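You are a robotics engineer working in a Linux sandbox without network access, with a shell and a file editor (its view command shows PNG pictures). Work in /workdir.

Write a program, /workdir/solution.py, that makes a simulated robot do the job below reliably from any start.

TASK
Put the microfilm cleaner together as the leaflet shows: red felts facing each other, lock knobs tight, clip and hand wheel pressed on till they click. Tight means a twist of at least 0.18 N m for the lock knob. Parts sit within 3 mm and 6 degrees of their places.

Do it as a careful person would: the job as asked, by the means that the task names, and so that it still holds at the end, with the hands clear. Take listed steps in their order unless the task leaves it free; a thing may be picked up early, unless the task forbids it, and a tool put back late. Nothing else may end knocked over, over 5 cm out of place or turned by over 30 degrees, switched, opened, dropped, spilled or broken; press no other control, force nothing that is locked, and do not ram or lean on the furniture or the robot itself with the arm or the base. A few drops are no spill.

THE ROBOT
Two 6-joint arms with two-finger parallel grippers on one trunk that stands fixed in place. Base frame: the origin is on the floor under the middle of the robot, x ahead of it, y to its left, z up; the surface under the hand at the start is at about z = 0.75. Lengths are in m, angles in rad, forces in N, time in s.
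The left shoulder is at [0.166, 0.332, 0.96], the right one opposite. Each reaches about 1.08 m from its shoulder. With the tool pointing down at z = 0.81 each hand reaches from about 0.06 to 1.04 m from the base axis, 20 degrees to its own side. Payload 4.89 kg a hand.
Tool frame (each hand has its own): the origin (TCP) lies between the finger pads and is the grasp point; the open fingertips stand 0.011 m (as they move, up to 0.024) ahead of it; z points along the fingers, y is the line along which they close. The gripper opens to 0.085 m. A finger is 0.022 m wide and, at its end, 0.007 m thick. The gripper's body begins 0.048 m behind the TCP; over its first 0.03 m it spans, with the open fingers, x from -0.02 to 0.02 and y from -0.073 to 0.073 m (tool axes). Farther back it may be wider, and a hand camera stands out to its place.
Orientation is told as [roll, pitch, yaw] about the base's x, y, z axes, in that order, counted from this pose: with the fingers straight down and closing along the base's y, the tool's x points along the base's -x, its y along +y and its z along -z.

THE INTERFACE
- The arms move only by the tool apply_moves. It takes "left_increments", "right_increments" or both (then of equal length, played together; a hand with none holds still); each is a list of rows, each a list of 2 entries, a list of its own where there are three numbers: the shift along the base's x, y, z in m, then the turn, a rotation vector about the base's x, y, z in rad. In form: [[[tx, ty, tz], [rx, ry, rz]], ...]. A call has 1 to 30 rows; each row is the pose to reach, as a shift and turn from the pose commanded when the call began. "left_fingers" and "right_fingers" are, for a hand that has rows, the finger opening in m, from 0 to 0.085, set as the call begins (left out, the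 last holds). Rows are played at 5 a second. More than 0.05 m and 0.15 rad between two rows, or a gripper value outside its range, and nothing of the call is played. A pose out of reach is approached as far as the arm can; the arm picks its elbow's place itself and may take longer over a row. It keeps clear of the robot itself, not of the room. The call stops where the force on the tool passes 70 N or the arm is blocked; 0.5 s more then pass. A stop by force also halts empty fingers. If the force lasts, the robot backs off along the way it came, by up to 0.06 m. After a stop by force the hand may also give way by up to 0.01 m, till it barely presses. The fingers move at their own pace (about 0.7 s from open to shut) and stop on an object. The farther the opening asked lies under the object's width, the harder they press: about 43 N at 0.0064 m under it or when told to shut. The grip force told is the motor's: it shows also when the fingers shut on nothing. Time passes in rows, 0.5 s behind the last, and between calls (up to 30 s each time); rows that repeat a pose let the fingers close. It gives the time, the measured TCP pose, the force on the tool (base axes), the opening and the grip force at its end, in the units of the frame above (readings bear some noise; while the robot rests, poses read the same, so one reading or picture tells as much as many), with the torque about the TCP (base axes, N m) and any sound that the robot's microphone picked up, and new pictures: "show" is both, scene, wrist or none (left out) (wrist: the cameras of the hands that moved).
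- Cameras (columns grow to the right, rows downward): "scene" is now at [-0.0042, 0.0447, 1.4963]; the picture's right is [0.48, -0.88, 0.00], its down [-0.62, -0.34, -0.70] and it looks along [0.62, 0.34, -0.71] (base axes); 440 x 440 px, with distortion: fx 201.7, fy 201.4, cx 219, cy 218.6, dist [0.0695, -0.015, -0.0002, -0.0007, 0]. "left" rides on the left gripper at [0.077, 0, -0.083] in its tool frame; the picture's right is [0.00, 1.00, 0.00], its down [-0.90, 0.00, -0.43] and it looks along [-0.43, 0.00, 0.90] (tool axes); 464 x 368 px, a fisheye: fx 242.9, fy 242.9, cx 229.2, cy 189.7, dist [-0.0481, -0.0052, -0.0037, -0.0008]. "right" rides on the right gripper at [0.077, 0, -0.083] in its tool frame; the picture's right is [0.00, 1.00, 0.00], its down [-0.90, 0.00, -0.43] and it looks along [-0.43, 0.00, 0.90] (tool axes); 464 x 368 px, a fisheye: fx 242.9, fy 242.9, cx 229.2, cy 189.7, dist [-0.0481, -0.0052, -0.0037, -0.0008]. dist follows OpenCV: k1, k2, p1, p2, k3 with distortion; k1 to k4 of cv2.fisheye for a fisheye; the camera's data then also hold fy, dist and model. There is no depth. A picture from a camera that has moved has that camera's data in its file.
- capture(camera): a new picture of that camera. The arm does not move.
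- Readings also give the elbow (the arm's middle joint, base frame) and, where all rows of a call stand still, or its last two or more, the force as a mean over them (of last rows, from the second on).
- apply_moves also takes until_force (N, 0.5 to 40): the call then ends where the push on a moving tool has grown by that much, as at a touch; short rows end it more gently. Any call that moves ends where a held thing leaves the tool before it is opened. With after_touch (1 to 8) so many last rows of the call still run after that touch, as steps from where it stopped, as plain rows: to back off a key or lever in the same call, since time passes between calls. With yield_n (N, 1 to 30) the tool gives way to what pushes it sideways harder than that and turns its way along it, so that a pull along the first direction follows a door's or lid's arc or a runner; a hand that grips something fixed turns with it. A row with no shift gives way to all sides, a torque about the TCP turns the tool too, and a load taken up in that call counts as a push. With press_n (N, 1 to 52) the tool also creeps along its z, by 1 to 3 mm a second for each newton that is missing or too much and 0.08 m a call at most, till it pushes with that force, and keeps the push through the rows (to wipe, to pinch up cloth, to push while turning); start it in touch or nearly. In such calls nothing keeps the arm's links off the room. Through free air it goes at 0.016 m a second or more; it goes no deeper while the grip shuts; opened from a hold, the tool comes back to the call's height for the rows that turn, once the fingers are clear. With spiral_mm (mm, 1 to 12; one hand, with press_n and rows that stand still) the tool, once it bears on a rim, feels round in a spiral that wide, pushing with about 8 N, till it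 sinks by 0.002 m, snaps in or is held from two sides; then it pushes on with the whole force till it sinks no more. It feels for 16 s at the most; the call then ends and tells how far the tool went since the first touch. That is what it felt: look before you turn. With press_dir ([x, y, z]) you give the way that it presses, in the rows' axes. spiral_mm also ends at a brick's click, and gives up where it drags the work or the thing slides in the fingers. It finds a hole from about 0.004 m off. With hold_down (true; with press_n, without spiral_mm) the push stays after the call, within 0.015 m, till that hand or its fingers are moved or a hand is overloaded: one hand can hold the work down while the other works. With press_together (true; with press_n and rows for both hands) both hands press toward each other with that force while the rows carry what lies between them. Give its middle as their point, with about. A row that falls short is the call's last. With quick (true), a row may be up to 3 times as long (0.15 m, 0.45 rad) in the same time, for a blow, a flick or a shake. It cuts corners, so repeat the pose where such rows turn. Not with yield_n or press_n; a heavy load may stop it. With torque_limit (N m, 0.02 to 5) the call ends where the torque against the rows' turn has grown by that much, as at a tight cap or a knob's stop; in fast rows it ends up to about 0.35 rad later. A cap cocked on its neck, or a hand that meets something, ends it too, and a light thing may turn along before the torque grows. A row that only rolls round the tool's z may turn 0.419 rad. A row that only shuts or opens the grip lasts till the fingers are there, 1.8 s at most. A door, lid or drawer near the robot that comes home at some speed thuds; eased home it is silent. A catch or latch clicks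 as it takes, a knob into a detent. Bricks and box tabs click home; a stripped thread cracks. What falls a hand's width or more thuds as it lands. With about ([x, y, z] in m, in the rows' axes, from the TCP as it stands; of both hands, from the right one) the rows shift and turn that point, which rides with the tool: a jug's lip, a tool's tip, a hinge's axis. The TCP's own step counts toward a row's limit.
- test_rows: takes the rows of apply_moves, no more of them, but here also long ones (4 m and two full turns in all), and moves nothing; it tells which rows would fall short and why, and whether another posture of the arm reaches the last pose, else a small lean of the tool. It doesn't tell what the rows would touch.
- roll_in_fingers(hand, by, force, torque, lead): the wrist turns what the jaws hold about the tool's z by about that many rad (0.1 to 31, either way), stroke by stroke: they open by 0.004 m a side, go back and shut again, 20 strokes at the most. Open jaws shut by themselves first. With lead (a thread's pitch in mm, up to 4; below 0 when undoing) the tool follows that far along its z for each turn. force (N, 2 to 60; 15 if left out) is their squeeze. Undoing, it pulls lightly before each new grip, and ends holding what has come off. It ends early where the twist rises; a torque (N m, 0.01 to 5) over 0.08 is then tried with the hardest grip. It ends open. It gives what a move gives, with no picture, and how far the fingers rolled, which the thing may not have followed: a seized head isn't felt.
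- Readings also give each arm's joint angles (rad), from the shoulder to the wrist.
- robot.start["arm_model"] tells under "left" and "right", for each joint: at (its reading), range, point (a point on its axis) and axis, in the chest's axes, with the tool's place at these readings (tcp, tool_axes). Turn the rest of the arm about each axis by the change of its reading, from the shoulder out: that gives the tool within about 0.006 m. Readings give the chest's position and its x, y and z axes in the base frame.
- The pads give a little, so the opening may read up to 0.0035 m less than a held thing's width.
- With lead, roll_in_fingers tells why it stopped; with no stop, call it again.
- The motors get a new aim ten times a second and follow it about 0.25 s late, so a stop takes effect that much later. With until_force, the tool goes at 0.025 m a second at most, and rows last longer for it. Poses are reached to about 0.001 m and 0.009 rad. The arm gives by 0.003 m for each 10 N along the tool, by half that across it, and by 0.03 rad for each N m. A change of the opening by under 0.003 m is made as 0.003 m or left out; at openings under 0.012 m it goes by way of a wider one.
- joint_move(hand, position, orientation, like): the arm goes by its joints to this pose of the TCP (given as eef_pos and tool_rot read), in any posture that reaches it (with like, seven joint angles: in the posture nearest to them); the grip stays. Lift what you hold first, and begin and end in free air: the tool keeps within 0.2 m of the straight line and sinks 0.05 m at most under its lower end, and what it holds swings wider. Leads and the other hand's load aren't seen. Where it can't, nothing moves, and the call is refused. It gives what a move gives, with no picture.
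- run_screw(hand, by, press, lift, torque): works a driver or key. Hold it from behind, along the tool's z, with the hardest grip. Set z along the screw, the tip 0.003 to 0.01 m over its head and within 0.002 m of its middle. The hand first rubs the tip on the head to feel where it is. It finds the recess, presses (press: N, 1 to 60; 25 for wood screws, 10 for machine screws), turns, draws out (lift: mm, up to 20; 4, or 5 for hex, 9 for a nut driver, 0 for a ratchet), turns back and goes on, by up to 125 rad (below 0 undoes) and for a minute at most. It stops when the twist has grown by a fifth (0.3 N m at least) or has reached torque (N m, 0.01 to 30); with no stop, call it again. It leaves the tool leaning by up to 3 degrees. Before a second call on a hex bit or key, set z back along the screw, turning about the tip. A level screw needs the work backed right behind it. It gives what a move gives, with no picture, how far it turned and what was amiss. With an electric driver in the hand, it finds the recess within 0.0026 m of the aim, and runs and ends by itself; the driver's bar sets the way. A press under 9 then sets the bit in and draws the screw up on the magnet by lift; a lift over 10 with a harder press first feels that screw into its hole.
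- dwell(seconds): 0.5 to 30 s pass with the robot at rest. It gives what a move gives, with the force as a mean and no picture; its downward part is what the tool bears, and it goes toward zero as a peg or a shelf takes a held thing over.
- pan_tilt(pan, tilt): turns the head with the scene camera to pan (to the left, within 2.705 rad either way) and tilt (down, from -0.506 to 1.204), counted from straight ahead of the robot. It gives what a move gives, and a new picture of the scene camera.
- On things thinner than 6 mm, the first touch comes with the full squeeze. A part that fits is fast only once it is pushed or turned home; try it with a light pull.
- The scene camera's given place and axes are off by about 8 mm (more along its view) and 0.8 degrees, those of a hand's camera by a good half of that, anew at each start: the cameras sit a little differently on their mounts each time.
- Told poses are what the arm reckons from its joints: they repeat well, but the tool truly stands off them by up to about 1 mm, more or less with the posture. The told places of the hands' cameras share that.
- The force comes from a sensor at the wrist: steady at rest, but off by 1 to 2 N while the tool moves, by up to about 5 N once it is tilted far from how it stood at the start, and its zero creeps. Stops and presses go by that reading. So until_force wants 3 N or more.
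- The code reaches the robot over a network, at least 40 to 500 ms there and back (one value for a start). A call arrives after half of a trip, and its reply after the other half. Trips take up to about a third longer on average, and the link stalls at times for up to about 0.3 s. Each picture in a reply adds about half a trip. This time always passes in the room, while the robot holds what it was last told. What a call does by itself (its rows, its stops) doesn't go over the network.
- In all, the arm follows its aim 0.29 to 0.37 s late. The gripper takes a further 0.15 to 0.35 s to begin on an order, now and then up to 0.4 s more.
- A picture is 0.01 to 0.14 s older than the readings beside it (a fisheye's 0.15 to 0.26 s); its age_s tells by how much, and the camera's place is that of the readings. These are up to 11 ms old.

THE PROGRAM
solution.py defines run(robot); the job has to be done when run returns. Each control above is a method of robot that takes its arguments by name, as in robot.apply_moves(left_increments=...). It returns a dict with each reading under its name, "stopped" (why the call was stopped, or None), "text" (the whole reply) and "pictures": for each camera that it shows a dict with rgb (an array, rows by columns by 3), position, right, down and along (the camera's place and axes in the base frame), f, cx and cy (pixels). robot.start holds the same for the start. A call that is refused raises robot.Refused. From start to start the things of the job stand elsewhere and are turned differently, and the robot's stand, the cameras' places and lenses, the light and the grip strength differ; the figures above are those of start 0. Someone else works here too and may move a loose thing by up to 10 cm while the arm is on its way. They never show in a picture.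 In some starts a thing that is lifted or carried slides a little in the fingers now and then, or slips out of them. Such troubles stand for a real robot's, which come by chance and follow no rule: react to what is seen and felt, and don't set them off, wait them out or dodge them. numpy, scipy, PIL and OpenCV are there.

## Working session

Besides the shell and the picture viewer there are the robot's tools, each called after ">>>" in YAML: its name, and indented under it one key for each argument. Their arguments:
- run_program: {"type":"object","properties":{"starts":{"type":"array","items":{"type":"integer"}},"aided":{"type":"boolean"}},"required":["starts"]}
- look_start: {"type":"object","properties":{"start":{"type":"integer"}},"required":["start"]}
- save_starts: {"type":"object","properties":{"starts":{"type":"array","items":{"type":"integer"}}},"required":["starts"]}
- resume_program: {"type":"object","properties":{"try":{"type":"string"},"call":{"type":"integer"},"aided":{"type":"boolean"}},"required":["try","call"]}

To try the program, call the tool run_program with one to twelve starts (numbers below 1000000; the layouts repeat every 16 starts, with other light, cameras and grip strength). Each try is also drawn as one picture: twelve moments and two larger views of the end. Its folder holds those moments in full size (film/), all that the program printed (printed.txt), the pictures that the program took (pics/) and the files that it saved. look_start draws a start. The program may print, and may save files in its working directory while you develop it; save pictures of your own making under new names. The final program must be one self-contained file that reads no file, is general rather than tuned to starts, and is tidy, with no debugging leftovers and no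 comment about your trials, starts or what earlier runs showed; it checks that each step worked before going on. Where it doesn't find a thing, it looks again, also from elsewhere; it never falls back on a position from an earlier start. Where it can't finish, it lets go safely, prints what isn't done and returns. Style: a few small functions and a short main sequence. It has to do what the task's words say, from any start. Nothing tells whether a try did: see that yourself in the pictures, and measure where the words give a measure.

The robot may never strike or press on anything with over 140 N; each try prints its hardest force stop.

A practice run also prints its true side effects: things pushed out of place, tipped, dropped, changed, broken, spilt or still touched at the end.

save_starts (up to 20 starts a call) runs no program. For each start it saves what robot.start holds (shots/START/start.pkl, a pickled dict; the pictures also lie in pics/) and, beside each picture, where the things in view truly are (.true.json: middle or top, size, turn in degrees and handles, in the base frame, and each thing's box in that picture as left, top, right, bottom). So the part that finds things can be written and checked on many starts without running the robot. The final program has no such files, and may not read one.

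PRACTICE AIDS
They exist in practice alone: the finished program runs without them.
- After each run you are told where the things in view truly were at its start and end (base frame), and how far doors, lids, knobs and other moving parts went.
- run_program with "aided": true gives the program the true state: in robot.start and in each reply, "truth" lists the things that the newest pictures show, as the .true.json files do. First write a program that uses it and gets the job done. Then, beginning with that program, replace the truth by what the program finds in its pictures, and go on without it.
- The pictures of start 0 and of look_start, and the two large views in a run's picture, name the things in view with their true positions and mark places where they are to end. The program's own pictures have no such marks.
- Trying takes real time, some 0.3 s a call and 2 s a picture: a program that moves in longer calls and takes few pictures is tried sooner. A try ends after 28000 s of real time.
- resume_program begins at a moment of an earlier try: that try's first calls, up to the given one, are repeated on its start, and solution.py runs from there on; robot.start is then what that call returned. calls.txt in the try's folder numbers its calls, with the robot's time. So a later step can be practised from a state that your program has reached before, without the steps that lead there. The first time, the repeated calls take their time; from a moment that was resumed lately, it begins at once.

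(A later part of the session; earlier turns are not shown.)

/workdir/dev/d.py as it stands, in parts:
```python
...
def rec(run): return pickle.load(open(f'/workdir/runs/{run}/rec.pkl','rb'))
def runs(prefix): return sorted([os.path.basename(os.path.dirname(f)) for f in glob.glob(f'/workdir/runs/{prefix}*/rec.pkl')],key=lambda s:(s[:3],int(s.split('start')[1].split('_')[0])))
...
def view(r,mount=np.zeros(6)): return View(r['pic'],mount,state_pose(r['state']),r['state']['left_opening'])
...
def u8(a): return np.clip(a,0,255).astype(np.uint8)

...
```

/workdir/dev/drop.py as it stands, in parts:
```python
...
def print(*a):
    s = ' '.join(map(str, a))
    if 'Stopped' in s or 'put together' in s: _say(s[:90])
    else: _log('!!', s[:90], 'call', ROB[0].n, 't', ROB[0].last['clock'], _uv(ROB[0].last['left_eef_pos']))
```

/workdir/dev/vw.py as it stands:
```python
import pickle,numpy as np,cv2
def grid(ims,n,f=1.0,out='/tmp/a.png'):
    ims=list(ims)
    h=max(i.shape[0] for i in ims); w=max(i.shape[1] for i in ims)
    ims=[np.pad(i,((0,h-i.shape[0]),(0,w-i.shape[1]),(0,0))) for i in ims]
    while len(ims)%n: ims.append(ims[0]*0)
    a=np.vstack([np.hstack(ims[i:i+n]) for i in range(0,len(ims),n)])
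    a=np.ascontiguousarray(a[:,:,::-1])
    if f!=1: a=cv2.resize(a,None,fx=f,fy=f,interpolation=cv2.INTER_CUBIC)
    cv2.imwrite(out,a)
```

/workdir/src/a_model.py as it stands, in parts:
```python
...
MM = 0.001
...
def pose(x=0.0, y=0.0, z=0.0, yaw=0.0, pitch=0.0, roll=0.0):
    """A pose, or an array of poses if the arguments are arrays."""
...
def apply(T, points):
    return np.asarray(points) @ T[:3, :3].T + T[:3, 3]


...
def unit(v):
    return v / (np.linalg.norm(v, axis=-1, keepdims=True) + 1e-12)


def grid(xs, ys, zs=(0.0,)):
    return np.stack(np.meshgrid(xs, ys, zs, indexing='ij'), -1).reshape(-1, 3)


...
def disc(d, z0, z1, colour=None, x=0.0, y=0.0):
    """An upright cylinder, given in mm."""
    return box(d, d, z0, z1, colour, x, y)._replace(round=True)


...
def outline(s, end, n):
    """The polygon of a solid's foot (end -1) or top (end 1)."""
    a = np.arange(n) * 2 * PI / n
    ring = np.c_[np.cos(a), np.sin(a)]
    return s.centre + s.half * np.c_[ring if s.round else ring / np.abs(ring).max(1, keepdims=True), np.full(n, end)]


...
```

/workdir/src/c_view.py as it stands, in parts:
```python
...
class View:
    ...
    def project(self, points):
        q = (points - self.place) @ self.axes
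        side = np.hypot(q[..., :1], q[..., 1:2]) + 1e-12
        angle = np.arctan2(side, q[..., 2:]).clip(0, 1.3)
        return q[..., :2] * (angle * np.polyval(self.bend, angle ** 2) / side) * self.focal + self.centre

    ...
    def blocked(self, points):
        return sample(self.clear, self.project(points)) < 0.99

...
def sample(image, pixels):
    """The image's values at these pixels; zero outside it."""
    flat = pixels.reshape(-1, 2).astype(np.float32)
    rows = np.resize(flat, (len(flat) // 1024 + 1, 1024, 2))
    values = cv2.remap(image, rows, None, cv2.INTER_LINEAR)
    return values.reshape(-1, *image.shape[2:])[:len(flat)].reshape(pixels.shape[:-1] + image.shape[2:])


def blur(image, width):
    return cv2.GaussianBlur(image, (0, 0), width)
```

```bash
cd /workdir && cat src/i_steps.py src/j_main.py; cat dev/rec.py dev/drop.py; ls dev runs
```

```text
# ---------------------------------------------------------------- fitting

def seats(bench, step):
    """The poses in which a part may take its place."""
    n = KINDS[step.name].symmetry or 12
    return [bench.deck @ step.seat @ pose(yaw=2 * PI * k / n) for k in range(n)]


def on_pin(bench, part):
    """Whether the part stands in its place, however it is turned there and whether or not it is fast."""
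    off = inverse(bench.deck @ part.step.seat) @ part.T
    return np.hypot(*off[:2, 3]) < 2.7 * MM and abs(off[2, 3]) < part.step.rest + 2.5 * MM and tilt_of(off) < 0.08


def at_seat(bench, part):
    n = part.kind.symmetry
    turn = wrap(n * yaw_of(inverse(bench.deck @ part.step.seat) @ part.T)) / n if n in (1, 2) else 0
    return on_pin(bench, part) and abs(turn) < 0.07


def lower(bench, seat, step):
    """Lowers the carried part on to its pin or into its slot; tells whether it went all the way."""
    hand, part = bench.hand, bench.load
    goal, felt = seat @ part.grasp, part.name == 'felt pad block'

    def home():
        check_hold(bench)
        return hand.measured()[2, 3] - goal[2, 3] - step.rest < min(0.006, max(0.0035, (step.entry - step.rest) / 2))

    if felt:    # down past the other felt at a distance, then up to its face
        off = seat @ pose(-0.004, 0, step.entry + 0.005) @ part.grasp
        hand.follow([raised(off, hand.aim[2, 3] - off[2, 3])])
        if hand.feel(off, force=4):
            return False
    hand.follow([raised(goal, hand.aim[2, 3] - goal[2, 3])])
    hand.feel(raised(goal, -0.004))
    if not home() and not felt:
        hand.play([hand.aim] * 3, press_n=8, spiral_mm=3)
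        hand.feel(raised(hand.aim, goal[2, 3] - 0.004 - hand.aim[2, 3]))
    return home()


def insert(bench, seat, step):
    """Carries the part over and sets it in; where it catches, tries again a little turned or shifted."""
    hand, part = bench.hand, bench.load
    nudges = {'film platter': [pose(yaw=turn) for turn in (0, 0.1, -0.1)],
              'felt pad block': [pose(x * MM) for x in (0, 1, 2)]}.get(part.name, [pose()] * 2)
    for nudge in nudges:
        bench.travel(bench.above(raised(seat @ part.grasp, step.entry), part.width))
        check_load(bench)
        if lower(bench, seat @ nudge, step):
            part.T, bench.load = seat, None
            return
        lift(bench, part)
    raise Trouble('the part does not go in')


def twist(hand, axis):
    """Turns the knob on in small steps with the hardest grip; tells whether it came tight."""
    slack = hand.reply['left_ft_torque'][2]
    hand.grip(0)
    for _ in range(6):
        hand.play([turned(hand.aim, axis, -0.05)] * 2)
        if hand.reply['left_ft_torque'][2] - slack > TIGHT:
            return True
    return False


def tighten(bench, part):
    """Runs the gripped knob down its stud in long strokes with a light grip, then twists it tight."""
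    hand, axis, light = bench.hand, bench.deck @ part.step.seat, part.width - 3 * MM
    lowest = axis[2, 3] + part.kind.grip_z
    hand.move(raised(hand.aim, -MM), light)
    for _ in range(14):
        angle = hand.roll(hand.aim) + ROLL_LIMIT - 0.1
        end = raised(turned(hand.aim, axis, -angle), -angle / (2 * PI) * THREAD_PITCH)
        stopped = hand.move(end, turn=0.4, torque_limit=0.15)
        hand.grip(part.width + 0.009)
        z = np.clip(hand.measured()[2, 3], lowest, lowest + part.step.rest - MM)
        hand.move(pose(*axis[:2, 3], z, hand.heading(hand.aim) + (ROLL_LIMIT - 0.1) * (not stopped)), turn=0.4)
        if stopped and twist(hand, axis):
            hand.fast = True
            return
        hand.grip(light)
    raise Trouble('the knob does not come tight')


def press_home(bench, part):
    """Presses on the part with the shut fingertips, harder step by step, till it clicks."""
    hand = bench.hand
    x, z = (-0.003, 0.019) if part.name == 'hand wheel' else (0, 0.012)
    touch = min((part.T @ pose(x, 0, z + tip_depth(0), yaw) for yaw in (0, PI)), key=lambda T: abs(hand.roll(T)))
    bench.travel(raised(touch, 0.04), 0)
    hand.feel(raised(touch, -0.003), force=5)
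    while not hand.fast and hand.reply['left_force'][2] < 52 and hand.aim[2, 3] > touch[2, 3] - 0.025:
        hand.move(raised(hand.aim, -0.003), step=0.0015)
    hand.follow([raised(touch, 0.04)])
    if not hand.fast:
        raise Trouble('the part does not click')


def bring_home(bench, part, grasp, seat):
    """Grips the part and sets it in, or turns it right where it is already in; screws a knob down."""
    hand, step = bench.hand, part.step
    already_in = step.rest and on_pin(bench, part)
    grip(bench, part, grasp)
    if part.name == 'lock knob':
        seat = seat @ pose(yaw=ROLL_LIMIT - 0.2 - hand.roll(seat @ grasp))
    if not already_in:
        lift(bench, part)
        insert(bench, seat, step)
    elif part.name == 'hand wheel':
        hand.move(turned(hand.aim, seat, 1.15 * wrap(yaw_of(seat) - yaw_of(part.T))), torque_limit=0.5)
    part.T = seat
    if part.name == 'lock knob':
        tighten(bench, part)
    let_go(bench, part)


def accept(bench, part):
    bench.loose = [other for other in bench.loose if other is not part]
    bench.fitted.append(part)
    bench.hand.fast, part.views = False, []


def doubt_felts(bench, view=None):
    """Takes up again the steps of those fitted felts that the view, if there is one, does not show."""
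    for felt in [part for part in bench.fitted if part.name == 'felt pad block']:
        if view is None or not find_in_place(bench, felt.step, [view]):
            bench.fitted.remove(felt)
            bench.loose.append(felt)


def check_seat(bench, part):
    """Looks whether the part sits in its place, and after a felt whether the other still does."""
    bench.travel(raised(bench.hand.aim, 0.02), 0.06)
    view = look(bench)
    seen = find_in_place(bench, part.step, [view])
    if not seen or not at_seat(bench, seen):
        raise Trouble('the part does not seem to sit in its place')
    accept(bench, part)
    if part.name == 'felt pad block':
        doubt_felts(bench, view)


def do_step(bench, step):
    """Takes a step on from where it stands: fits its part, or first brings it to where the hand can take it."""
    part = locate(bench, step)
    placed = at_seat(bench, part)
    if placed and (bench.hand.fast or not step.rest):
        return accept(bench, part)
    if not placed or part.name == 'lock knob':
        choice = plan(bench, part, seats(bench, step), upright=True) if tilt_of(part.T) < 0.5 else None
        if choice is None:
            return ferry(bench, part)
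        bring_home(bench, part, *choice)
    if step.rest and not bench.hand.fast:
        press_home(bench, part)
    return check_seat(bench, part)


# ---------------------------------------------------------------- main sequence

def park_right_arm(robot):
    shift = np.array([0.3, -0.5, 1.05]) - robot.start['right_eef_pos']
    n = int(np.linalg.norm(shift) / 0.04) + 1
    robot.apply_moves(right_increments=[[(shift * k / n).tolist(), [0, 0, 0]] for k in range(1, n + 1)])


def assemble(bench):
    """Works through the leaflet's steps, taking a step up again after a mishap."""
    tries, mishap = Counter(), False
    while bench.steps_left():
        step = bench.steps_left()[0]
        tries[step.words] += 1
        if tries[step.words] > MOST_TRIES:
            raise Trouble(f'the {step.words} could not be fitted')
        try:
            if mishap:
                free_hand(bench)
                mishap = False
            if tries[step.words] % 5 == 0:      # the deck may have been pushed
                bench.travel(bench.deck @ camera_at(-0.1, 0, 0.33), OPEN)
                measure_deck(bench, bench.deck)
            do_step(bench, step)
        except (Trouble, bench.hand.robot.Refused) as trouble:
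            print(f'{step.words}: {trouble}')
            mishap = True
            if step.name == 'felt pad block' and np.hypot(*(bench.hand.aim - bench.deck @ step.seat)[:2, 3]) < 0.08:
                doubt_felts(bench)


def withdraw(bench):
    """Empties the hand and takes it up, clear of the cleaner."""
    with suppress(Trouble, bench.hand.robot.Refused):
        if bench.deck is not None:
            free_hand(bench)
            bench.travel(bench.deck @ camera_at(-0.1, 0, 0.25), OPEN)


def run(robot):
    bench = Bench(Hand(robot))
    try:
        park_right_arm(robot)
        find_deck(bench)
        survey(bench)
        assemble(bench)
        print('The cleaner is put together.')
    except (Trouble, robot.Refused) as trouble:
        print(f'Stopped: {trouble}. Not done:', ', '.join(step.words for step in bench.steps_left()))
    withdraw(bench)


# ---------------------------------------------------------------- DEV recorder
import pickle as _pickle, time as _time, traceback as _tb, sys as _sys
REC = []
class Recorder:
    def __init__(s, robot):
        s._r = robot; s.start = robot.start; s.Refused = robot.Refused; s.last = robot.start; s.truth = robot.start.get('truth', []); s.n = 0
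    def __getattr__(s, name):
        f = getattr(s._r, name)
        def call(**kw):
            s.n += 1
            o = f(**kw)
            if name == 'capture':
                s.truth = o.get('truth', []); fr = _sys._getframe(2); fr = fr.f_back if fr.f_code.co_name == 'look' else fr; b = BENCH[0]
                REC.append(dict(tag=fr.f_code.co_name, pic=o['pictures'][kw['camera']], truth=s.truth, call=s.n,
                                loose=[(p.name, p.T.copy(), p.score) for p in b.loose], fitted=[(p.name, p.T.copy()) for p in b.fitted],
                                trail={k: (p.name, p.T.copy(), p.grasp) for k, p in b.trail.items()}, done=[p.step.words for p in b.fitted], load=b.load and (b.load.name, b.load.T.copy(), b.load.grasp),
                                state={k: v for k, v in s.last.items() if k.startswith('left') or k == 'clock'}))
            elif name != 'test_rows':
                s.last = o
                if o.get('heard'): _log('   [heard]', o['clock'], o['heard'])
                F = np.linalg.norm(o['left_force'])
                if F > 30: _log('   [force]', o['clock'], o['left_force'], _sys._getframe(3).f_code.co_name, _sys._getframe(4).f_code.co_name)
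            return o
        return call
BENCH = [None]; ROB = [None]
_out = open('log.txt', 'w'); _print = print
def _log(*a): _print(' '.join(map(str, a)).replace('np.float64', '').replace('np.', '').replace('array', ''), file=_out, flush=True)
def print(*a):
    r = ROB[0]; b = BENCH[0]
    s = ' '.join(map(str, a)).replace('the arm was stopped in', '').replace('(left hand)', '')
    _log('!!', s, 'call', r.n, 't', r.last['clock'], _uv(r.last['left_eef_pos']))
    if 'put together' not in s: _print(s[:200 if 'Not done' in s else 70])
def _uv(p): return np.round(apply(inverse(BENCH[0].deck), p) * 1e3) if BENCH[0].deck is not None else ''
def _true(part):
    ts = [t for t in ROB[0].truth if t['name'] == part.name]
    if not ts: return ''
    t = min(ts, key=lambda t: np.linalg.norm(part.middle() - t['centre'])); n = part.kind.symmetry
    H = BENCH[0].hand.measured(); dy = np.radians(t['yaw'] + 90 * part.name.startswith('felt')) - yaw_of(part.T)
    return f" | true {np.round(H[:3,:3].T @ (t['centre'] - part.middle()) / MM, 1)} tilt {t['tilt']}/{np.degrees(tilt_of(part.T)):.0f}" + (f" dyaw {np.degrees(wrap(dy * n) / n):.1f}" if n else '')
_FIT = [0] * 4
def _wrap(name, after):
    f = globals()[name]
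    def g(*a, **k):
        before = BENCH[0].load.grasp.copy() if BENCH[0] and BENCH[0].load else None
        try: o = f(*a, **k)
        except Trouble:
            if name in ('measure', 'check_load'): _log('   ', name, 'failed, match', _FIT[::-1], '#', len(REC) - 1, _true(a[0] if name == 'measure' else a[0].load))
            raise
        after(o, before, *a); return o
    globals()[name] = g
def _slide(before, b):
    D = b.load.grasp; G = inverse(before) @ D
    return '' if np.allclose(before, D) else f"SLID {np.round(apply(inverse(D), [0,0,0]) * 1e3 - apply(inverse(before), [0,0,0]) * 1e3, 1)} rot {np.round(np.degrees(Rotation.from_matrix(G[:3,:3]).as_rotvec()), 1)}"
_wrap('fit', lambda o, _, *a: (_FIT.insert(0, round(o[1], 2)), _FIT.pop()))
_wrap('inspect', lambda o, _, b, step, spot: _log(f"{step.words} t {b.hand.reply['clock']} call {ROB[0].n} #{len(REC) - 1} spot {_uv(spot)} ->", o and (f"{_uv(o.middle())} views {len(o.views)}" + _true(o)), 'loose', len(b.loose)))
_wrap('measure', lambda o, _, p, v: _log('    measure', round(_FIT[0], 2), _true(p)))
_wrap('check_load', lambda o, before, b: _log('    load', _FIT[::-1], f'#{len(REC) - 1}', _slide(before, b), _true(b.load)))
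_wrap('lower', lambda o, _, b, seat, step: _log('    lower', o, np.round((b.hand.measured() - seat @ b.load.grasp)[:3, 3] / MM - [0, 0, step.rest / MM], 1), 'call', ROB[0].n))
_wrap('twist', lambda o, _, h, ax: _log('    twist', o, h.reply['left_ft_torque'], round(h.roll(h.aim), 2)))
_wrap('find_in_place', lambda o, _, b, s, v: _log('    in place', s.words, len(v), o and (at_seat(b, o), round(colour_share(o, o.views), 2), round(fit(o, o.views, ON_TABLE)[1], 2), _true(o)), f'#{len(REC) - 1}'))
_wrap('ferry_plan', lambda o, _, b, p, s: _log('    ferry', p.name, o and (round(tilt_of(p.T @ o[0]), 2), round(tilt_of(o[1] @ o[0]), 2), _uv(o[1][:3, 3]))))
_wrap('calibrate', lambda o, _, *a: _log('calibrated', np.round(o[0] * 1e3, 1), round(o[2], 2)))
_Bench = Bench
def Bench(hand):
    BENCH[0] = _Bench(hand); return BENCH[0]
_run = run
def run(robot):
    r = ROB[0] = Recorder(robot); t0 = _time.process_time()
    try:
        _run(r)
    except Exception:
        _log(_tb.format_exc()); _print(_tb.format_exc()[-400:])
    b = BENCH[0]; _log('END clock', r.last['clock'], 'cpu', round(_time.process_time() - t0, 1))
    _pickle.dump(dict(rec=REC, extra=dict(mount=b.hand.mount, deck=b.deck, leaflet=b.leaflet, divider=b.divider)), open('rec.pkl', 'wb'))


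# ---------------------------------------------------------------- DEV: lets go of carried parts
_follow = Hand.follow; _DROPPED = Counter(); _RNG = [None]; DROP_P = 0.55
def _dropping(self, corners, opening=None):
    b = BENCH[0]
    if _RNG[0] is None: _RNG[0] = np.random.default_rng(int(ROB[0].start['pictures']['left']['rgb'].sum()) + SEED)
    if b.load and _sys._getframe(1).f_code.co_name == 'travel' and len(corners) > 5:
        w = b.steps_left()[0].words; _DROPPED[w] += 1
        if _DROPPED[w] == 1 and _RNG[0].random() < DROP_P:
            k = int(len(corners) * _RNG[0].random() ** 0.8)
            _follow(self, corners[:k + 1])
            self.play(corners[k + 1:k + 4] or [self.aim] * 3, b.load.width + 0.005)
            self.grip(0)
            _log('   DROP', w, _uv(self.aim[:3, 3]))
            raise Trouble('drop')
    return _follow(self, corners, opening)
Hand.follow = _dropping
_say = print
def print(*a):
    s = ' '.join(map(str, a))
    if 'Stopped' in s or 'put together' in s: _say(s[:90])
    else: _log('!!', s[:90], 'call', ROB[0].n, 't', ROB[0].last['clock'], _uv(ROB[0].last['left_eef_pos']))
dev:
base.py
c1.py
c2.py
c3.py
cal0.py
cal010.pkl
cal3.npy
cam.py
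d.py
dr.py
drop.py
e1.py
e2.py
e3.py
e4.py
e5.py
e6.py
e7.py
f1.py
f2.py
f3.py
f4.py
f5.py
fake.py
g1.py
g2.py
g3.py
g4.py
g5.py
g6.py
g7.py
h1.py
lays.pkl
lays.py
m1.py
m2.py
m3.py
m4.py
m5.py
m6.py
m7.py
meas.py
mk.py
p1.py
p2.py
rec.py
s1.py
s2.py
sub.py
t.py
t1.py
t2.py
truth.py
v1.py
v2.py
v3.py
v4.py
v5.py
vw.py
w1.py
x
z1.py

runs:
002_start1
003_start3
004_start3
005_start3
006_start3
007_start3
008_start3
009_start3
010_start16
010_start17
010_start18
010_start19
010_start20
010_start21
010_start22
010_start23
010_start24
010_start25
010_start26
010_start27
011_start32
011_start35
011_start40
012_start48
012_start49
012_start50
012_start51
012_start52
012_start53
012_start54
012_start55
012_start56
012_start57
012_start58
012_start59
013_start64
013_start65
013_start66
013_start67
014_start64
015_start68
015_start69
015_start70
015_start71
015_start72
015_start73
015_start74
015_start75
015_start76
015_start77
015_start78
015_start79
016_start68
020_start68
020_start72
020_start76
020_start77
021_start102
021_start111
021_start112
021_start117
021_start119
021_start120
021_start121
021_start148
021_start69
021_start70
021_start78
021_start79
022_start111
022_start112
022_start128
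022_start129
022_start130
022_start131
022_start132
022_start133
022_start134
022_start135
```

```bash
cd /workdir && cat dev/d.py dev/sub.py dev/fake.py; cat dev/g1.py; grep -n "knob" runs/022_start131/log.txt | head -40
```

```text
import sys,pickle,glob,time,os
sys.path.insert(0,'/workdir/dev')
import numpy as np, cv2
from vw import grid as sheet
np.set_printoptions(precision=2,suppress=True,linewidth=170)
def src(*names):
    g={}
    fs=sorted(glob.glob('/workdir/src/*.py'))
    exec(compile(''.join(open(f).read() for f in fs),'sol','exec'),g); return g
globals().update({k:v for k,v in src().items() if not k.startswith('__')})
def rec(run): return pickle.load(open(f'/workdir/runs/{run}/rec.pkl','rb'))
def runs(prefix): return sorted([os.path.basename(os.path.dirname(f)) for f in glob.glob(f'/workdir/runs/{prefix}*/rec.pkl')],key=lambda s:(s[:3],int(s.split('start')[1].split('_')[0])))
def hand_of(pic):
    A=np.array([pic['right'],pic['down'],pic['along']]).T; u,_,v=np.linalg.svd(A); A=u@v
    a=np.radians(25.3); L=np.array([[0,1,0],[np.cos(a),0,np.sin(a)],[np.sin(a),0,-np.cos(a)]]).T
    T=np.eye(4); T[:3,:3]=A@L.T; T[:3,3]=pic['position']-T[:3,:3]@CAMERA; return T
def state_pose(st):
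    r,p,y=st['left_tool_rot']; return pose(*st['left_eef_pos'],y,p,r)
def view(r,mount=np.zeros(6)): return View(r['pic'],mount,state_pose(r['state']),r['state']['left_opening'])
def tpart(t):
    k=KINDS[t['name']]; p=Part(t['name'],np.eye(4)); c=t['centre']
    p.T=pose(c[0],c[1],c[2]-p.height/2 if t['foot_top_z'][0]>0.7505 else 0.75,np.radians(t['yaw']+(90 if t['name'].startswith('felt') else 0))); return p
def overlay(v,part,f=3,half=60,marks=None):
    c=v.project(part.middle()); M=np.array([[f,0,f*(half-c[0])],[0,f,f*(half-c[1])]])
    im=cv2.warpAffine(u8(v.rgb),M,(2*half*f,2*half*f),flags=cv2.INTER_CUBIC)
    P,_=edge_points(v,part.kind,part.T)
    for q in v.project(apply(part.T,P)): cv2.circle(im,tuple(np.round((M@[*q,1])*16).astype(int)),14,(0,255,0),-1,cv2.LINE_AA,4)
    return im
def u8(a): return np.clip(a,0,255).astype(np.uint8)

class B: pass
CAL=pickle.load(open('/workdir/dev/cal010.pkl','rb'))
def scene(run):
    R=rec(run); m,D=CAL[run] if run in CAL else (R['extra']['mount'],R['extra']['deck'])
    b=B(); b.deck=D; b.fitted=[]; b.loose=[]; b.mount=m
    v0=view([r for r in R['rec'] if r['tag'] in('over','cal')][0],m); b.leaflet=find_leaflet(v0,D); b.divider=D@pose(0.334)
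    return R,b

def bench_at(R,i):
    e=R['extra']; b=B(); b.deck,b.leaflet,b.divider,b.mount=e["deck"],e["leaflet"],e["divider"],e['mount']
    b.hand=B(); b.hand.fast=False; b.trail={}
    r=R["rec"][i]; b.loose=[Part(n,T,s) for n,T,s in r['loose']]; b.fitted=[Part(n,T) for n,T in r['fitted']]
    v=view(r,b.mount); v.table=v.clear*table_top(b,v); return b,v,r
def sub(f,a,b):
    f='/workdir/src/'+[x for x in __import__('os').listdir('/workdir/src') if x.startswith(f)][0]
    s=open(f).read(); assert s.count(a)==1,(f,s.count(a),a); open(f,'w').write(s.replace(a,b))
def cut(f,a,b,new):
    f='/workdir/src/'+[x for x in __import__('os').listdir('/workdir/src') if x.startswith(f)][0]
    s=open(f).read(); i=s.index(a); j=s.index(b,i) if b else len(s); open(f,'w').write(s[:i]+new+s[j:])
"""kinematic dry run: python3 dev/fake.py lay|rand|tumble first last"""
from d import *
from multiprocessing import Pool
LAY=pickle.load(open('dev/lays.pkl','rb'))
def one(a):
    mode,s=a; g=src(); P=g['Part']; rng=np.random.default_rng(s)
    class R:
        class Refused(Exception): pass
    st=pickle.load(open(f'shots/{s%16}/start.pkl','rb')); r=R(); r.start=dict(st)
    hand=g['Hand'](r); b=g['Bench'](hand); L=LAY[s%16]
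    c=([t['centre'] for t in L if t['name']=='cleaner deck']+[[0.61,0.4]])[0]
    b.deck=pose(c[0],c[1],0.78); b.divider=b.deck@pose(0.333)
    b.leaflet=([pose(*t['centre'][:2],0.75,np.radians(t['yaw']+90))@pose(-0.0965) for t in L if t['name']=='leaflet']+[b.deck@pose(0.1225,0,-0.03)])[0]@LEAFLET_SLOPE
    b.loose=[P(t['name'],tpart(t).T) for t in L if t['name'] in KINDS]
    def free(p,gap):
        h=apply(p.T,p.hull); return b.gaps(np.c_[h,0*h[:,0]],p).min()>gap and not any(p.overlaps(q) for q in b.loose if q is not p)
    if mode=='rand':
        b.loose=[]
        for k in STEPS:
            while True:
                p=P(k.name,b.deck@pose(rng.uniform(-.235,.285),rng.uniform(-.52,.52),-.03,rng.uniform(-PI,PI)))
                if free(p,0.022) and distance([box(200,490,-50,50,x=220)],apply(inverse(b.deck)@p.T,p.hull)).min()>0: break
            b.loose.append(p)
    if mode=='tumble':
        for p in b.loose:
            if p.name in('pad clip','film platter'): continue
            T0=p.T
            for _ in range(100):
                sp=rng.integers(4)*PI/2 if p.name.startswith('felt') else rng.choice([0,PI])
                tip=PI/2 if p.name!='hand wheel' else 2.55
                p.T=p.resting(pose(*T0[:3,3]+rng.normal(size=3)*0.03,rng.uniform(-PI,PI),tip)@pose(yaw=sp if p.name!='hand wheel' else PI))
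                if free(p,0.01): break
    out=[]; hi=[0]; rows=[0]; held=[]; gr=g['grip']
    def grip(b_,p,G): held[:]=[p]; gr(b_,p,G)
    def play(poses,opening=None,**o):
        prev=hand.aim
        for T in poses:
            an=np.linalg.norm(Rotation.from_matrix(T[:3,:3]@prev[:3,:3].T).as_rotvec())
            assert apart(T,prev)<0.05 and an<(0.419 if apart(T,prev)<0.002 else 0.15),(apart(T,prev),an); prev=T
            if np.linalg.norm(hand.balls(T,0.05)[0,:3]-hand.base)>0.808 or abs(hand.roll(T))>2.9: out.append('SLACK')
        rows[0]+=len(poses)+3; hand.aim=poses[-1]
        if b.load: hi[0]=max(hi[0],max(T[2,3] for T in poses)-b.load.kind.grip_z-0.75)
        if opening is not None: hand.reply['left_opening']=opening if opening>0 or not held or 'press' in sys._getframe(3).f_code.co_name else held[0].width
        hand.fast|='press' in sys._getframe(2).f_code.co_name; return 'torque_limit' in o
    hand.play=play; hand.measured=lambda:hand.aim; hand.look=lambda:None
    def locate(bench,step):
        p=min([p for p in b.loose if p.name==step.name],key=lambda p:apart(p.T,b.deck@step.seat)); n=0
        for T in g['viewpoints'](b,p.middle()):
            b.travel(T,OPEN); n+=1
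            if mode!='tumble': break
        if n<(3 if mode=='tumble' else 1): out.append('NOVIEW')
        p.step=step; b.trail[step.words]=p; return p
    def check_seat(bench,p): b.travel(raised(hand.aim,0.02),0.06); g['accept'](b,p)
    fe=g['ferry']
    def ferry(bench,p): fe(bench,p); q=held[0]; out.append(f"F{'' if q is p else 'n'}:{q.name.split()[-1][:4]}{tilt_of(q.grasp):.1f}"+(str((np.round(apply(inverse(b.deck),p.middle())*1e3),round(yaw_of(p.T),2),[(round(hand.roll(p.T@G),2),round(b.room([p.T@G],.048,p),3),round(b.room([g['seats'](b,p.step)[0]@G],.034,p),3)) for G,_ in g['grasps'](p,True)])).replace('np.float64','') if os.environ.get('V') else ''))
    tr=b.travel
    def travel(goal,opening=None):
        try: tr(goal,opening)
        except g['Trouble']:
            w=max(hand.opening(),opening or 0); f=lambda T:(np.round(apply(inverse(b.deck),T[:3,3])*1e3),round(tilt_of(T),2),round(hand.roll(T),2),round(b.room([T],w)*1e3,1))
            if os.environ.get('V'): [print(f(T)) for T in b.route(goal,0,w,.013)[0]]
            out.append(f"<{sys._getframe(1).f_code.co_name} {f(hand.aim)} -> {f(goal)} {[round(b.route(goal,k,w,.013)[1]*1e3,1) for k in (0,.08,.16,.26)]}>".replace('np.float64','').replace('array','')); raise
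    b.travel=travel
    def pr(*a):
        p=b.trail[b.steps_left()[0].words]; out.append('['+' '.join(a)+' '+str(np.round(apply(inverse(b.deck),p.middle())[:2]*1e3))+']'); p.T=b.deck@p.step.seat; b.load=None; b.loose.remove(p); b.fitted.append(p)
    g.update(grip=grip,measure_deck=lambda *a:True,doubt_felts=lambda *a:None,locate=locate,check_seat=check_seat,ferry=ferry,measure=lambda *a:None,check_load=lambda *a:None,twist=lambda *a:True,print=pr)
    t0=time.time(); hand.aim=b.deck@camera_at(-0.02,0.38,0.33,0,0.2)
    try: g['assemble'](b)
    except g['Trouble'] as e: out.append(str(e))
    return f"{s} {' '.join(out)} | hi {hi[0]*1e3:.0f} t {rows[0]/5:.0f} cpu {time.time()-t0:.0f}"
for s in Pool(2).imap(one,[(sys.argv[1],s) for s in range(int(sys.argv[2]),int(sys.argv[3]))]): print(s)
"""recall of the survey and of first glances"""
from d import *
from multiprocessing import Pool
def one(run):
    R=rec(run); idx=[i for i,r in enumerate(R['rec']) if r['tag']=='survey'][:5]
    b,_,_=bench_at(R,idx[0]); T={}
    for i in idx:
        _,v,r=bench_at(R,i); observe(b,v)
        for t in r['truth']:
            if t['name'] in KINDS: T[(t['name'],tuple(np.round(t['centre'],2)))]=t
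    near=lambda p,t:p.name==t['name'] and np.linalg.norm(p.middle()-t['centre'])<0.012
    miss=[(t['name'],np.round(apply(inverse(b.deck),t['centre'])[:2]*1e3)) for t in T.values() if not any(near(p,t) for p in b.loose)]
    false=[(p.name,np.round(apply(inverse(b.deck),p.middle())[:2]*1e3)) for p in b.loose if not any(near(p,t) for t in T.values())]
    gl=[]
    for i,r in enumerate(R['rec'][:140]):
        if r['tag']=='inspect' and R['rec'][i-1]['tag']!='inspect':
            b,v,r=bench_at(R,i); name=STEPS[len(b.fitted)].name; c=apply(v.hand,[-0.02,0,-0.15])
            ts=[t for t in r['truth'] if t['name']==name and t['tilt']==0 and t['foot_top_z'][0]<0.752 and np.linalg.norm((t['centre']-c)[:2])<0.08 and in_sight(tpart(t),v)]
            for p in b.loose: p.score*=p.name!=name
            if ts and not any(near(p,t) for p in observe(b,v) for t in ts): gl.append((i,name))
    return f"{run} miss {miss} false {false} glance {gl}".replace('array','')
for s in Pool(2).imap(one,[r for p in sys.argv[1:] for r in runs(p) if rec(r)['extra']['deck'] is not None]): print(s)
37:feed lock knob t 278.9 call 138 #45 spot [ 215. -412.  -20.] -> [ 215. -411.  -21.] views 1 | true [ 0.9  0.5 -0.3] tilt 0/0 loose 7
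40:!! feed lock knob: the arm was stopped in row 12 (left hand): the held thing left the tool; t call 146 t 299.2 [  78. -256.   48.]
41:    in place feed lock knob 3 None #50
42:feed lock knob t 321.7 call 155 #50 spot [  78. -256.  -21.] -> [  93. -292.  -21.] views 3 | true [-0.3  0.3 -0.4] tilt 0/0 loose 6
49:    in place feed lock knob 1 (True, (0.99), 0.61, ' | true [ 0.1 -0.1 -0.3] tilt 0/0') #54
50:take-up lock knob t 468.5 call 221 #60 spot [266. 266. -21.] -> [265. 266. -21.] views 1 | true [-0.5 -0.  -0.2] tilt 0/0 loose 7
51:    ferry lock knob ((0.3), (0.3), ([ 50., 360., -30.]))
54:   DROP take-up lock knob [ 73. 346.  50.]
55:!! take-up lock knob: drop call 231 t 492.3 [ 73. 347.  50.]
56:    in place take-up lock knob 3 None #65
57:take-up lock knob t 513.2 call 240 #65 spot [ 77. 349. -20.] -> [122. 349. -19.] views 3 loose 7
62:!! take-up lock knob: the knob does not come tight call 308 t 697.8 [ 32. -85.  70.]
63:    in place take-up lock knob 3 (False_, (0.86), 0.62, ' | true [-0.7  0.1 -2.4] tilt 180/0') #71
64:take-up lock knob t 718.9 call 316 #71 spot [ 33. -85.  51.] -> [ 32. -85.  59.] views 3 | true [-0.7  0.1 -2.4] tilt 180/0 loose 7
69:!! take-up lock knob: the knob does not come tight call 384 t 897.7 [ 34. -85.  70.]
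70:    in place take-up lock knob 3 None #77
71:take-up lock knob t 917.0 call 391 #77 spot [ 33. -85.  51.] -> None loose 6
72:    in place take-up lock knob 3 None #85
73:take-up lock knob t 953.7 call 407 #85 spot [ 38.  10. -10.] -> None loose 5
74:!! take-up lock knob: the part was not found call 407 t 953.7 [ 22.  41. 102.]
76:    in place take-up lock knob 3 None #96
77:take-up lock knob t 1004.7 call 432 #96 spot [ 33. -85.  51.] -> None loose 5
78:    in place take-up lock knob 3 None #104
79:take-up lock knob t 1041.5 call 448 #104 spot [ 38.  10. -10.] -> None loose 5
80:!! take-up lock knob: the part was not found call 448 t 1041.5 [ 22.  41. 102.]
81:    in place take-up lock knob 3 None #107
82:take-up lock knob t 1059.3 call 455 #107 spot [ 33. -85.  51.] -> None loose 5
83:    in place take-up lock knob 3 None #115
84:take-up lock knob t 1096.2 call 471 #115 spot [ 38.  10. -10.] -> None loose 5
85:!! take-up lock knob: the part was not found call 471 t 1096.2 [ 23.  41. 102.]
86:    in place take-up lock knob 3 None #118
87:take-up lock knob t 1113.9 call 478 #118 spot [ 33. -85.  51.] -> None loose 5
88:    in place take-up lock knob 3 None #126
89:take-up lock knob t 1151.1 call 494 #126 spot [ 38.  10. -10.] -> None loose 5
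90:!! take-up lock knob: the part was not found call 494 t 1151.1 [ 22.  40. 102.]
91:    in place take-up lock knob 3 None #129
92:take-up lock knob t 1169.0 call 501 #129 spot [ 33. -85.  51.] -> None loose 5
93:    in place take-up lock knob 3 None #137
94:take-up lock knob t 1205.9 call 517 #137 spot [ 38.  10. -10.] -> None loose 5
95:!! take-up lock knob: the part was not found call 517 t 1205.9 [ 22.  40. 102.]
```

```bash
cd /workdir && cat > dev/k1.py <<'E'
from d import *
from collections import defaultdict
out=defaultdict(list); tiles=defaultdict(list)
def ratio(v,c,axis_T):
    inner=apply(axis_T,grid(*[np.linspace(-1.5,1.5,3)*MM]*2)); ring=apply(axis_T,outline(disc(17,0,0),1,12))
    g=blur(v.rgb[...,0],0.6)
    return sample(g,v.project(inner)).min()/np.median(sample(g,v.project(ring)))
for run in runs('022')+runs('021')+runs('015')+runs('020'):
    R=rec(run)
    if R['extra']['deck'] is None: continue
    for i,r in enumerate(R['rec']):
        if r['tag']!='inspect': continue
        ts=[t for t in r['truth'] if t['name']=='lock knob' and t['tilt'] in(0,180)]
        if not ts: continue
        v=view(r,R['extra']['mount'])
        for t in ts:
            top=pose(*t['centre'][:2],t['foot_top_z'][1]); f=unit(v.place-top[:3,3])[2]; d=np.linalg.norm(v.place-top[:3,3])
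            if d<0.33 and f>0.4 and not v.blocked(apply(top,outline(disc(30,0,0),1,12))).any():
                q=ratio(v,None,top); out[t['tilt']].append((q,f,d,run,i))
                c=v.project(top[:3,3]); tiles[t['tilt']].append((q,cv2.warpAffine(u8(v.rgb),np.array([[2,0,2*(25-c[0])],[0,2,2*(25-c[1])]]),(100,100))))
for k,l in out.items():
    l.sort(); print(k,len(l)); print([(round(float(a),2),round(float(b),2),round(float(c),2),d[4:],e) for a,b,c,d,e in (l[:8] if k==0 else l[-12:])]); print(np.percentile([a[0] for a in l],[0,1,10,50,90,100]))
ims=[t[1] for t in sorted(tiles[0],key=lambda t:t[0])[:20]]+[t[1] for t in sorted(tiles[180],key=lambda t:-t[0])[:20]]
ims+=[ims[0]*0]*(40-len(ims))
cv2.imwrite('/tmp/a.png',np.vstack([np.hstack(ims[i:i+10]) for i in range(0,40,10)])[...,::-1])
E
python3 dev/k1.py
```

```text
0 734
[(0.93, 0.62, 0.12, 'start72', 434), (0.93, 0.69, 0.11, 'start72', 215), (0.94, 0.71, 0.11, 'start72', 280), (0.95, 0.69, 0.11, 'start72', 375), (0.95, 0.71, 0.11, 'start72', 386), (0.95, 0.86, 0.13, 'start72', 202), (0.96, 0.59, 0.13, 'start72', 383), (0.96, 0.67, 0.11, 'start72', 168)]
[0.93 0.96 0.98 0.99 1.   1.01]
180 3
[(0.07, 0.73, 0.15, 'start131', 70), (0.12, 0.9, 0.14, 'start131', 69), (0.16, 0.73, 0.15, 'start131', 71)]
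[0.07 0.07 0.08 0.12 0.15 0.16]
```

View /tmp/a.png

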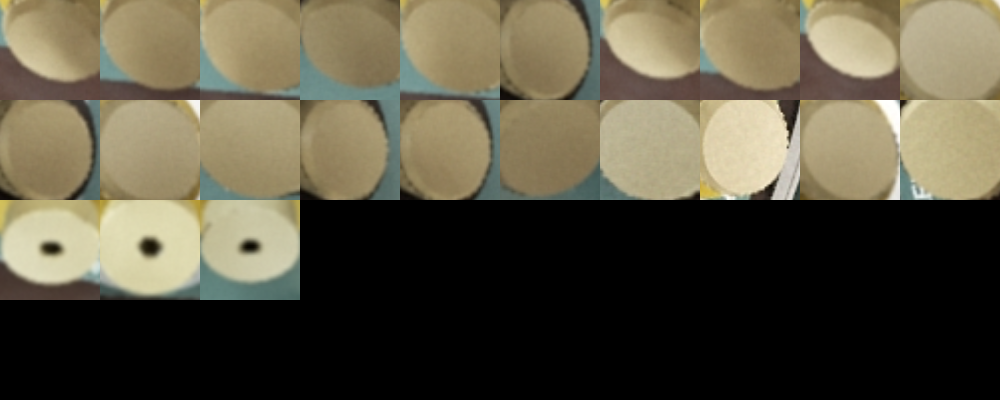

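```bash
cd /workdir && cat dev/h1.py dev/dr.py dev/mk.py dev/z1.py dev/v5.py; grep -n "guide" runs/022_start135/log.txt | cut -c1-150 | head -30
```

```text
"""find_in_place: positives and negatives"""
from d import *
from multiprocessing import Pool
def one(run):
    R=rec(run); out=[]; Q=R['rec'][:130]
    for i,r in enumerate(Q):
        three=r['tag']=='inspect' and i>2 and Q[i-1]['tag']==Q[i-2]['tag']=='inspect' and Q[i-3]['tag']!='inspect'
        if r['tag']!='check_seat' and not three or run.endswith('111') and i>80: continue
        b,v,r=bench_at(R,i); V=[bench_at(R,k)[1] for k in range(i-2*three,i+1)]; truth=sum((Q[k]['truth'] for k in range(i-2*three,i+1)),[]); F=b.fitted; n=len(F)
        for k,step in enumerate(STEPS):
            if k<n and not (k==6 and n==7): continue
            p=Part(step.name,b.deck@step.seat,step=step); vs=[x for x in V if in_sight(p,x)]
            if len(vs)<1+three: continue
            b.fitted=F if k>=n else F[:-1]+[Part('felt pad block',b.deck@STEPS[7].seat)]*(r['tag']=='check_seat')
            b.trail=dict(enumerate(b.fitted+[Part('felt pad block',b.deck@STEPS[7].seat)]*(k==6 and sum(t['name'].startswith('felt') and t['centre'][2]>0.79 for t in r['truth'])==2)))
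            ts=[t for t in truth if t['name']==step.name and np.linalg.norm(p.middle()-t['centre'])<0.007]
            f=find_in_place(b,step,V); vs=[unhidden(b,p,x) for x in vs]
            if f is None: p.T,m=fit(p,vs,ON_TABLE)
            else: p=f; m=fit(p,vs,ON_TABLE)[1]
            e=np.linalg.norm(p.middle()-ts[0]['centre'])*1e3 if ts else 0
            dy=np.degrees(wrap(np.radians(ts[0]['yaw'])-yaw_of(p.T))) if ts and k==11 else 0
            out.append((run[-2:],i,k,bool(ts),f is not None,m,colour_share(p,vs),len(vs),f is not None and at_seat(b,f),e,dy,k<n))
    return out
A=sum(Pool(2).map(one,[r for p in sys.argv[1:] for r in runs(p) if rec(r)['extra']['deck'] is not None]),[])
for k,s in enumerate(STEPS):
    P=np.array([(a[5],a[6],a[9]) for a in A if a[2]==k and a[3]]); N=np.array([a[5:7] for a in A if a[2]==k and not a[3]]+[(0,-1)])
    print(f'{s.words:18}',len(P),'min',P[:,:2].min(0),'med',np.median(P[:,:2],0),'err',P[:,2].max().round(1),'| neg',len(N),N.max(0),'| 2m+s',(P[:,:2]@[2,1]).min().round(2),(N@[2,1]).max().round(2),N[(N@[2,1]).argmax()])
for a in A:
    if a[3]!=a[4] or a[3] and not a[8] and a[2]!=11 or abs(a[10])>2.5: print([round(float(x),2) if isinstance(x,(float,np.floating)) else x for x in a])
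"""outcome of every drop"""
from d import *
import re
for run in sum((runs(p) for p in sys.argv[1:]),[]):
    L=open(f'runs/{run}/log.txt').read().split('\n')
    for i,l in enumerate(L):
        if l.startswith('!!') and ('drop' in l or 'left the tool' in l or 'slipped' in l):
            w=l[3:].split(':')[0]; rest=[]
            for m in L[i+1:]:
                if re.match(r'[a-z\- ]+ t \d',m):
                    if m.startswith(w): rest.append(m)
                    elif not m.startswith('far felt'): break
                elif m.startswith('!!'): rest.append(m)
            f=[m for m in rest if 'views' in m][:1]
            print(run[-3:],w[:16].ljust(16),l[l.rindex('['):],'->',re.sub(r' \| true \[.*?\]| views.| loose.*| dyaw.*','',f[0].split('->')[1]) if f else None,'looks',sum('->' in m for m in rest),'none',sum('None' in m for m in rest),{m.split(':')[1][:34] for m in rest if m.startswith('!!') and ':' in m} or '')
"""python3 dev/mk.py RUN CALL exp.py : solution.py that takes up RUN's state at CALL and runs exp(bench)"""
from d import *
import base64
run,call,exp=sys.argv[1],int(sys.argv[2]),sys.argv[3]
R=rec(run); r=[x for x in R['rec'] if x['call']<=call][-1]
s=int(run.split('start')[1]); st=pickle.load(open(f'shots/{s%16}/start.pkl','rb'))
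R['extra'].pop('gains',0); S=dict(R['extra'],loose=r['loose'],fitted=r['fitted'],trail=r.get('trail',{}),load=r.get('load'),arm=st['arm_model'])
def L(x): return x.tolist() if isinstance(x,(np.ndarray,np.generic)) else {k:L(v) for k,v in x.items()} if isinstance(x,dict) else [L(v) for v in x] if isinstance(x,(list,tuple)) else x
code=''.join(open(f).read() for f in sorted(glob.glob('src/*.py')))+open('dev/rec.py').read()+f"\nS={L(S)!r}\n"+'''
def _run(robot):
    robot.start = dict(robot.start); robot.start.setdefault('arm_model', S['arm']); robot.start.setdefault('chest position', [0, 0, 0.96])
    if 'left_eef_pos' not in robot.start: robot.start.update(robot.dwell(seconds=0.5))
    robot.last = robot.start
    b = Bench(Hand(robot)); A = np.array
    b.hand.mount, b.deck, b.leaflet, b.divider = A(S['mount']), A(S['deck']), A(S['leaflet']), A(S['divider'])
    b.loose = [Part(n, A(T), s) for n, T, s in S['loose']]; b.fitted = [Part(n, A(T)) for n, T in S['fitted']]
    for p, k in zip(b.fitted, STEPS): p.step = k
    for k, (n, T, G) in S['trail'].items():
        p = min([p for p in b.loose if p.name == n and apart(p.T, A(T)) < 0.001] or [Part(n, A(T))], key=lambda p: apart(p.T, A(T)))
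        b.trail[k] = p; p.step = [s for s in STEPS if s.words == k][0]
        if G is not None: p.grasp = A(G); p.width = jaw_width(p, p.grasp)
        if S['load'] and p.step is b.steps_left()[0]: b.load = p
    exp(b)
def tell(b, name, what=''):
    b.hand.look(); h = b.hand.reply
    _log(what, [(np.round(apply(inverse(b.deck), t['centre']) * 1e3, 1).tolist(), t['yaw'], t['tilt']) for t in ROB[0].truth if t['name'] == name], 'hand', _uv(h['left_eef_pos']), h['left_force'], h['left_ft_torque'], h['left_opening'], 'call', ROB[0].n)
'''+open(exp).read()
open('solution.py','w').write(code)
from d import *
ims=[]; name=sys.argv[1]; H=int(os.environ.get('H',40)); f=360/2/H
for a in sys.argv[2:]:
    run,idx=a.split(':'); R=rec(run)
    for i in idx.split(','):
        b,v,r=bench_at(R,int(i)); t=min([t for t in r['truth'] if name in t['name']],key=lambda t:np.linalg.norm((t['centre']-v.hand[:3,3])[:2]))
        c=v.project(np.array(t['centre'])); M=np.array([[f,0,f*(H-c[0])],[0,f,f*(H-c[1])]])
        im=cv2.warpAffine(u8(v.rgb*float(os.environ.get('G',1))),M,(360,360),flags=cv2.INTER_CUBIC); cv2.putText(im,f"{run[-3:]} #{i} tilt {t['tilt']} yaw {t['yaw']}",(5,15),0,0.5,(255,255,0),1); ims.append(im)
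n=5
while len(ims)%n: ims.append(ims[0]*0)
cv2.imwrite('/tmp/a.png',np.vstack([np.hstack(ims[i:i+n]) for i in range(0,len(ims),n)])[...,::-1])
from d import *
ims=[]
for a in sys.argv[1:]:
    run,idx=a.split(':'); R=rec(run)
    for i in idx.split(','):
        b,v,r=bench_at(R,int(i)); im=u8(v.rgb).copy(); cv2.putText(im,f"{run[-2:]} #{i} {r['tag']} c{r['call']}",(5,15),0,0.5,(255,255,0),1); ims.append(im)
n=int(os.environ.get('N',4))
while len(ims)%n: ims.append(ims[0]*0)
cv2.imwrite('/tmp/a.png',np.vstack([np.hstack(ims[i:i+n]) for i in range(0,len(ims),n)])[...,::-1])
164:guide roller t 1303.8 call 591 #159 spot [110. 423.  -9.] -> [110. 422.  -9.] views 1 | true [ 0.8 -0.3 -0.6] tilt 0/0 loose 2
167:   DROP guide roller [-6. 73. 95.]
168:!! guide roller: drop call 601 t 1325.4 [-6. 74. 95.]
169:    in place guide roller 3 None #164
170:guide roller t 1342.8 call 610 #164 spot [ -6.  74. -10.] -> None loose 1
171:    in place guide roller 3 None #172
172:guide roller t 1375.7 call 626 #172 spot [-94. -44. -10.] -> None loose 1
173:    in place guide roller 3 None #175
174:guide roller t 1392.6 call 632 #175 spot [-94.   4. -10.] -> None loose 1
175:    in place guide roller 3 None #178
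176:guide roller t 1409.4 call 638 #178 spot [-94. -80. -10.] -> None loose 1
177:    in place guide roller 3 None #181
178:guide roller t 1426.8 call 644 #181 spot [-94.  64. -10.] -> None loose 1
179:    in place guide roller 3 None #184
180:guide roller t 1443.7 call 650 #184 spot [ -64. -164.  -10.] -> None loose 1
181:    in place guide roller 3 None #187
182:guide roller t 1460.5 call 656 #187 spot [-94.  34. -10.] -> None loose 1
183:    in place guide roller 3 None #190
184:guide roller t 1478.3 call 662 #190 spot [ 92. 130. -10.] -> None loose 1
185:    in place guide roller 3 None #193
186:guide roller t 1495.7 call 668 #193 spot [ 98.  52. -10.] -> None loose 1
187:    in place guide roller 3 None #196
188:guide roller t 1513.6 call 674 #196 spot [ 98.   4. -10.] -> None loose 2
189:    in place guide roller 3 None #199
190:guide roller t 1532.4 call 680 #199 spot [ 98.  94. -10.] -> None loose 1
191:!! guide roller: the part was not found call 680 t 1532.4 [ 84. 125. 102.]
192:    in place guide roller 3 None #202
193:guide roller t 1550.5 call 687 #202 spot [ -6.  74. -10.] -> None loose 1
194:    in place guide roller 3 None #210
195:guide roller t 1583.3 call 703 #210 spot [-94.  -8. -10.] -> None loose 1
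```

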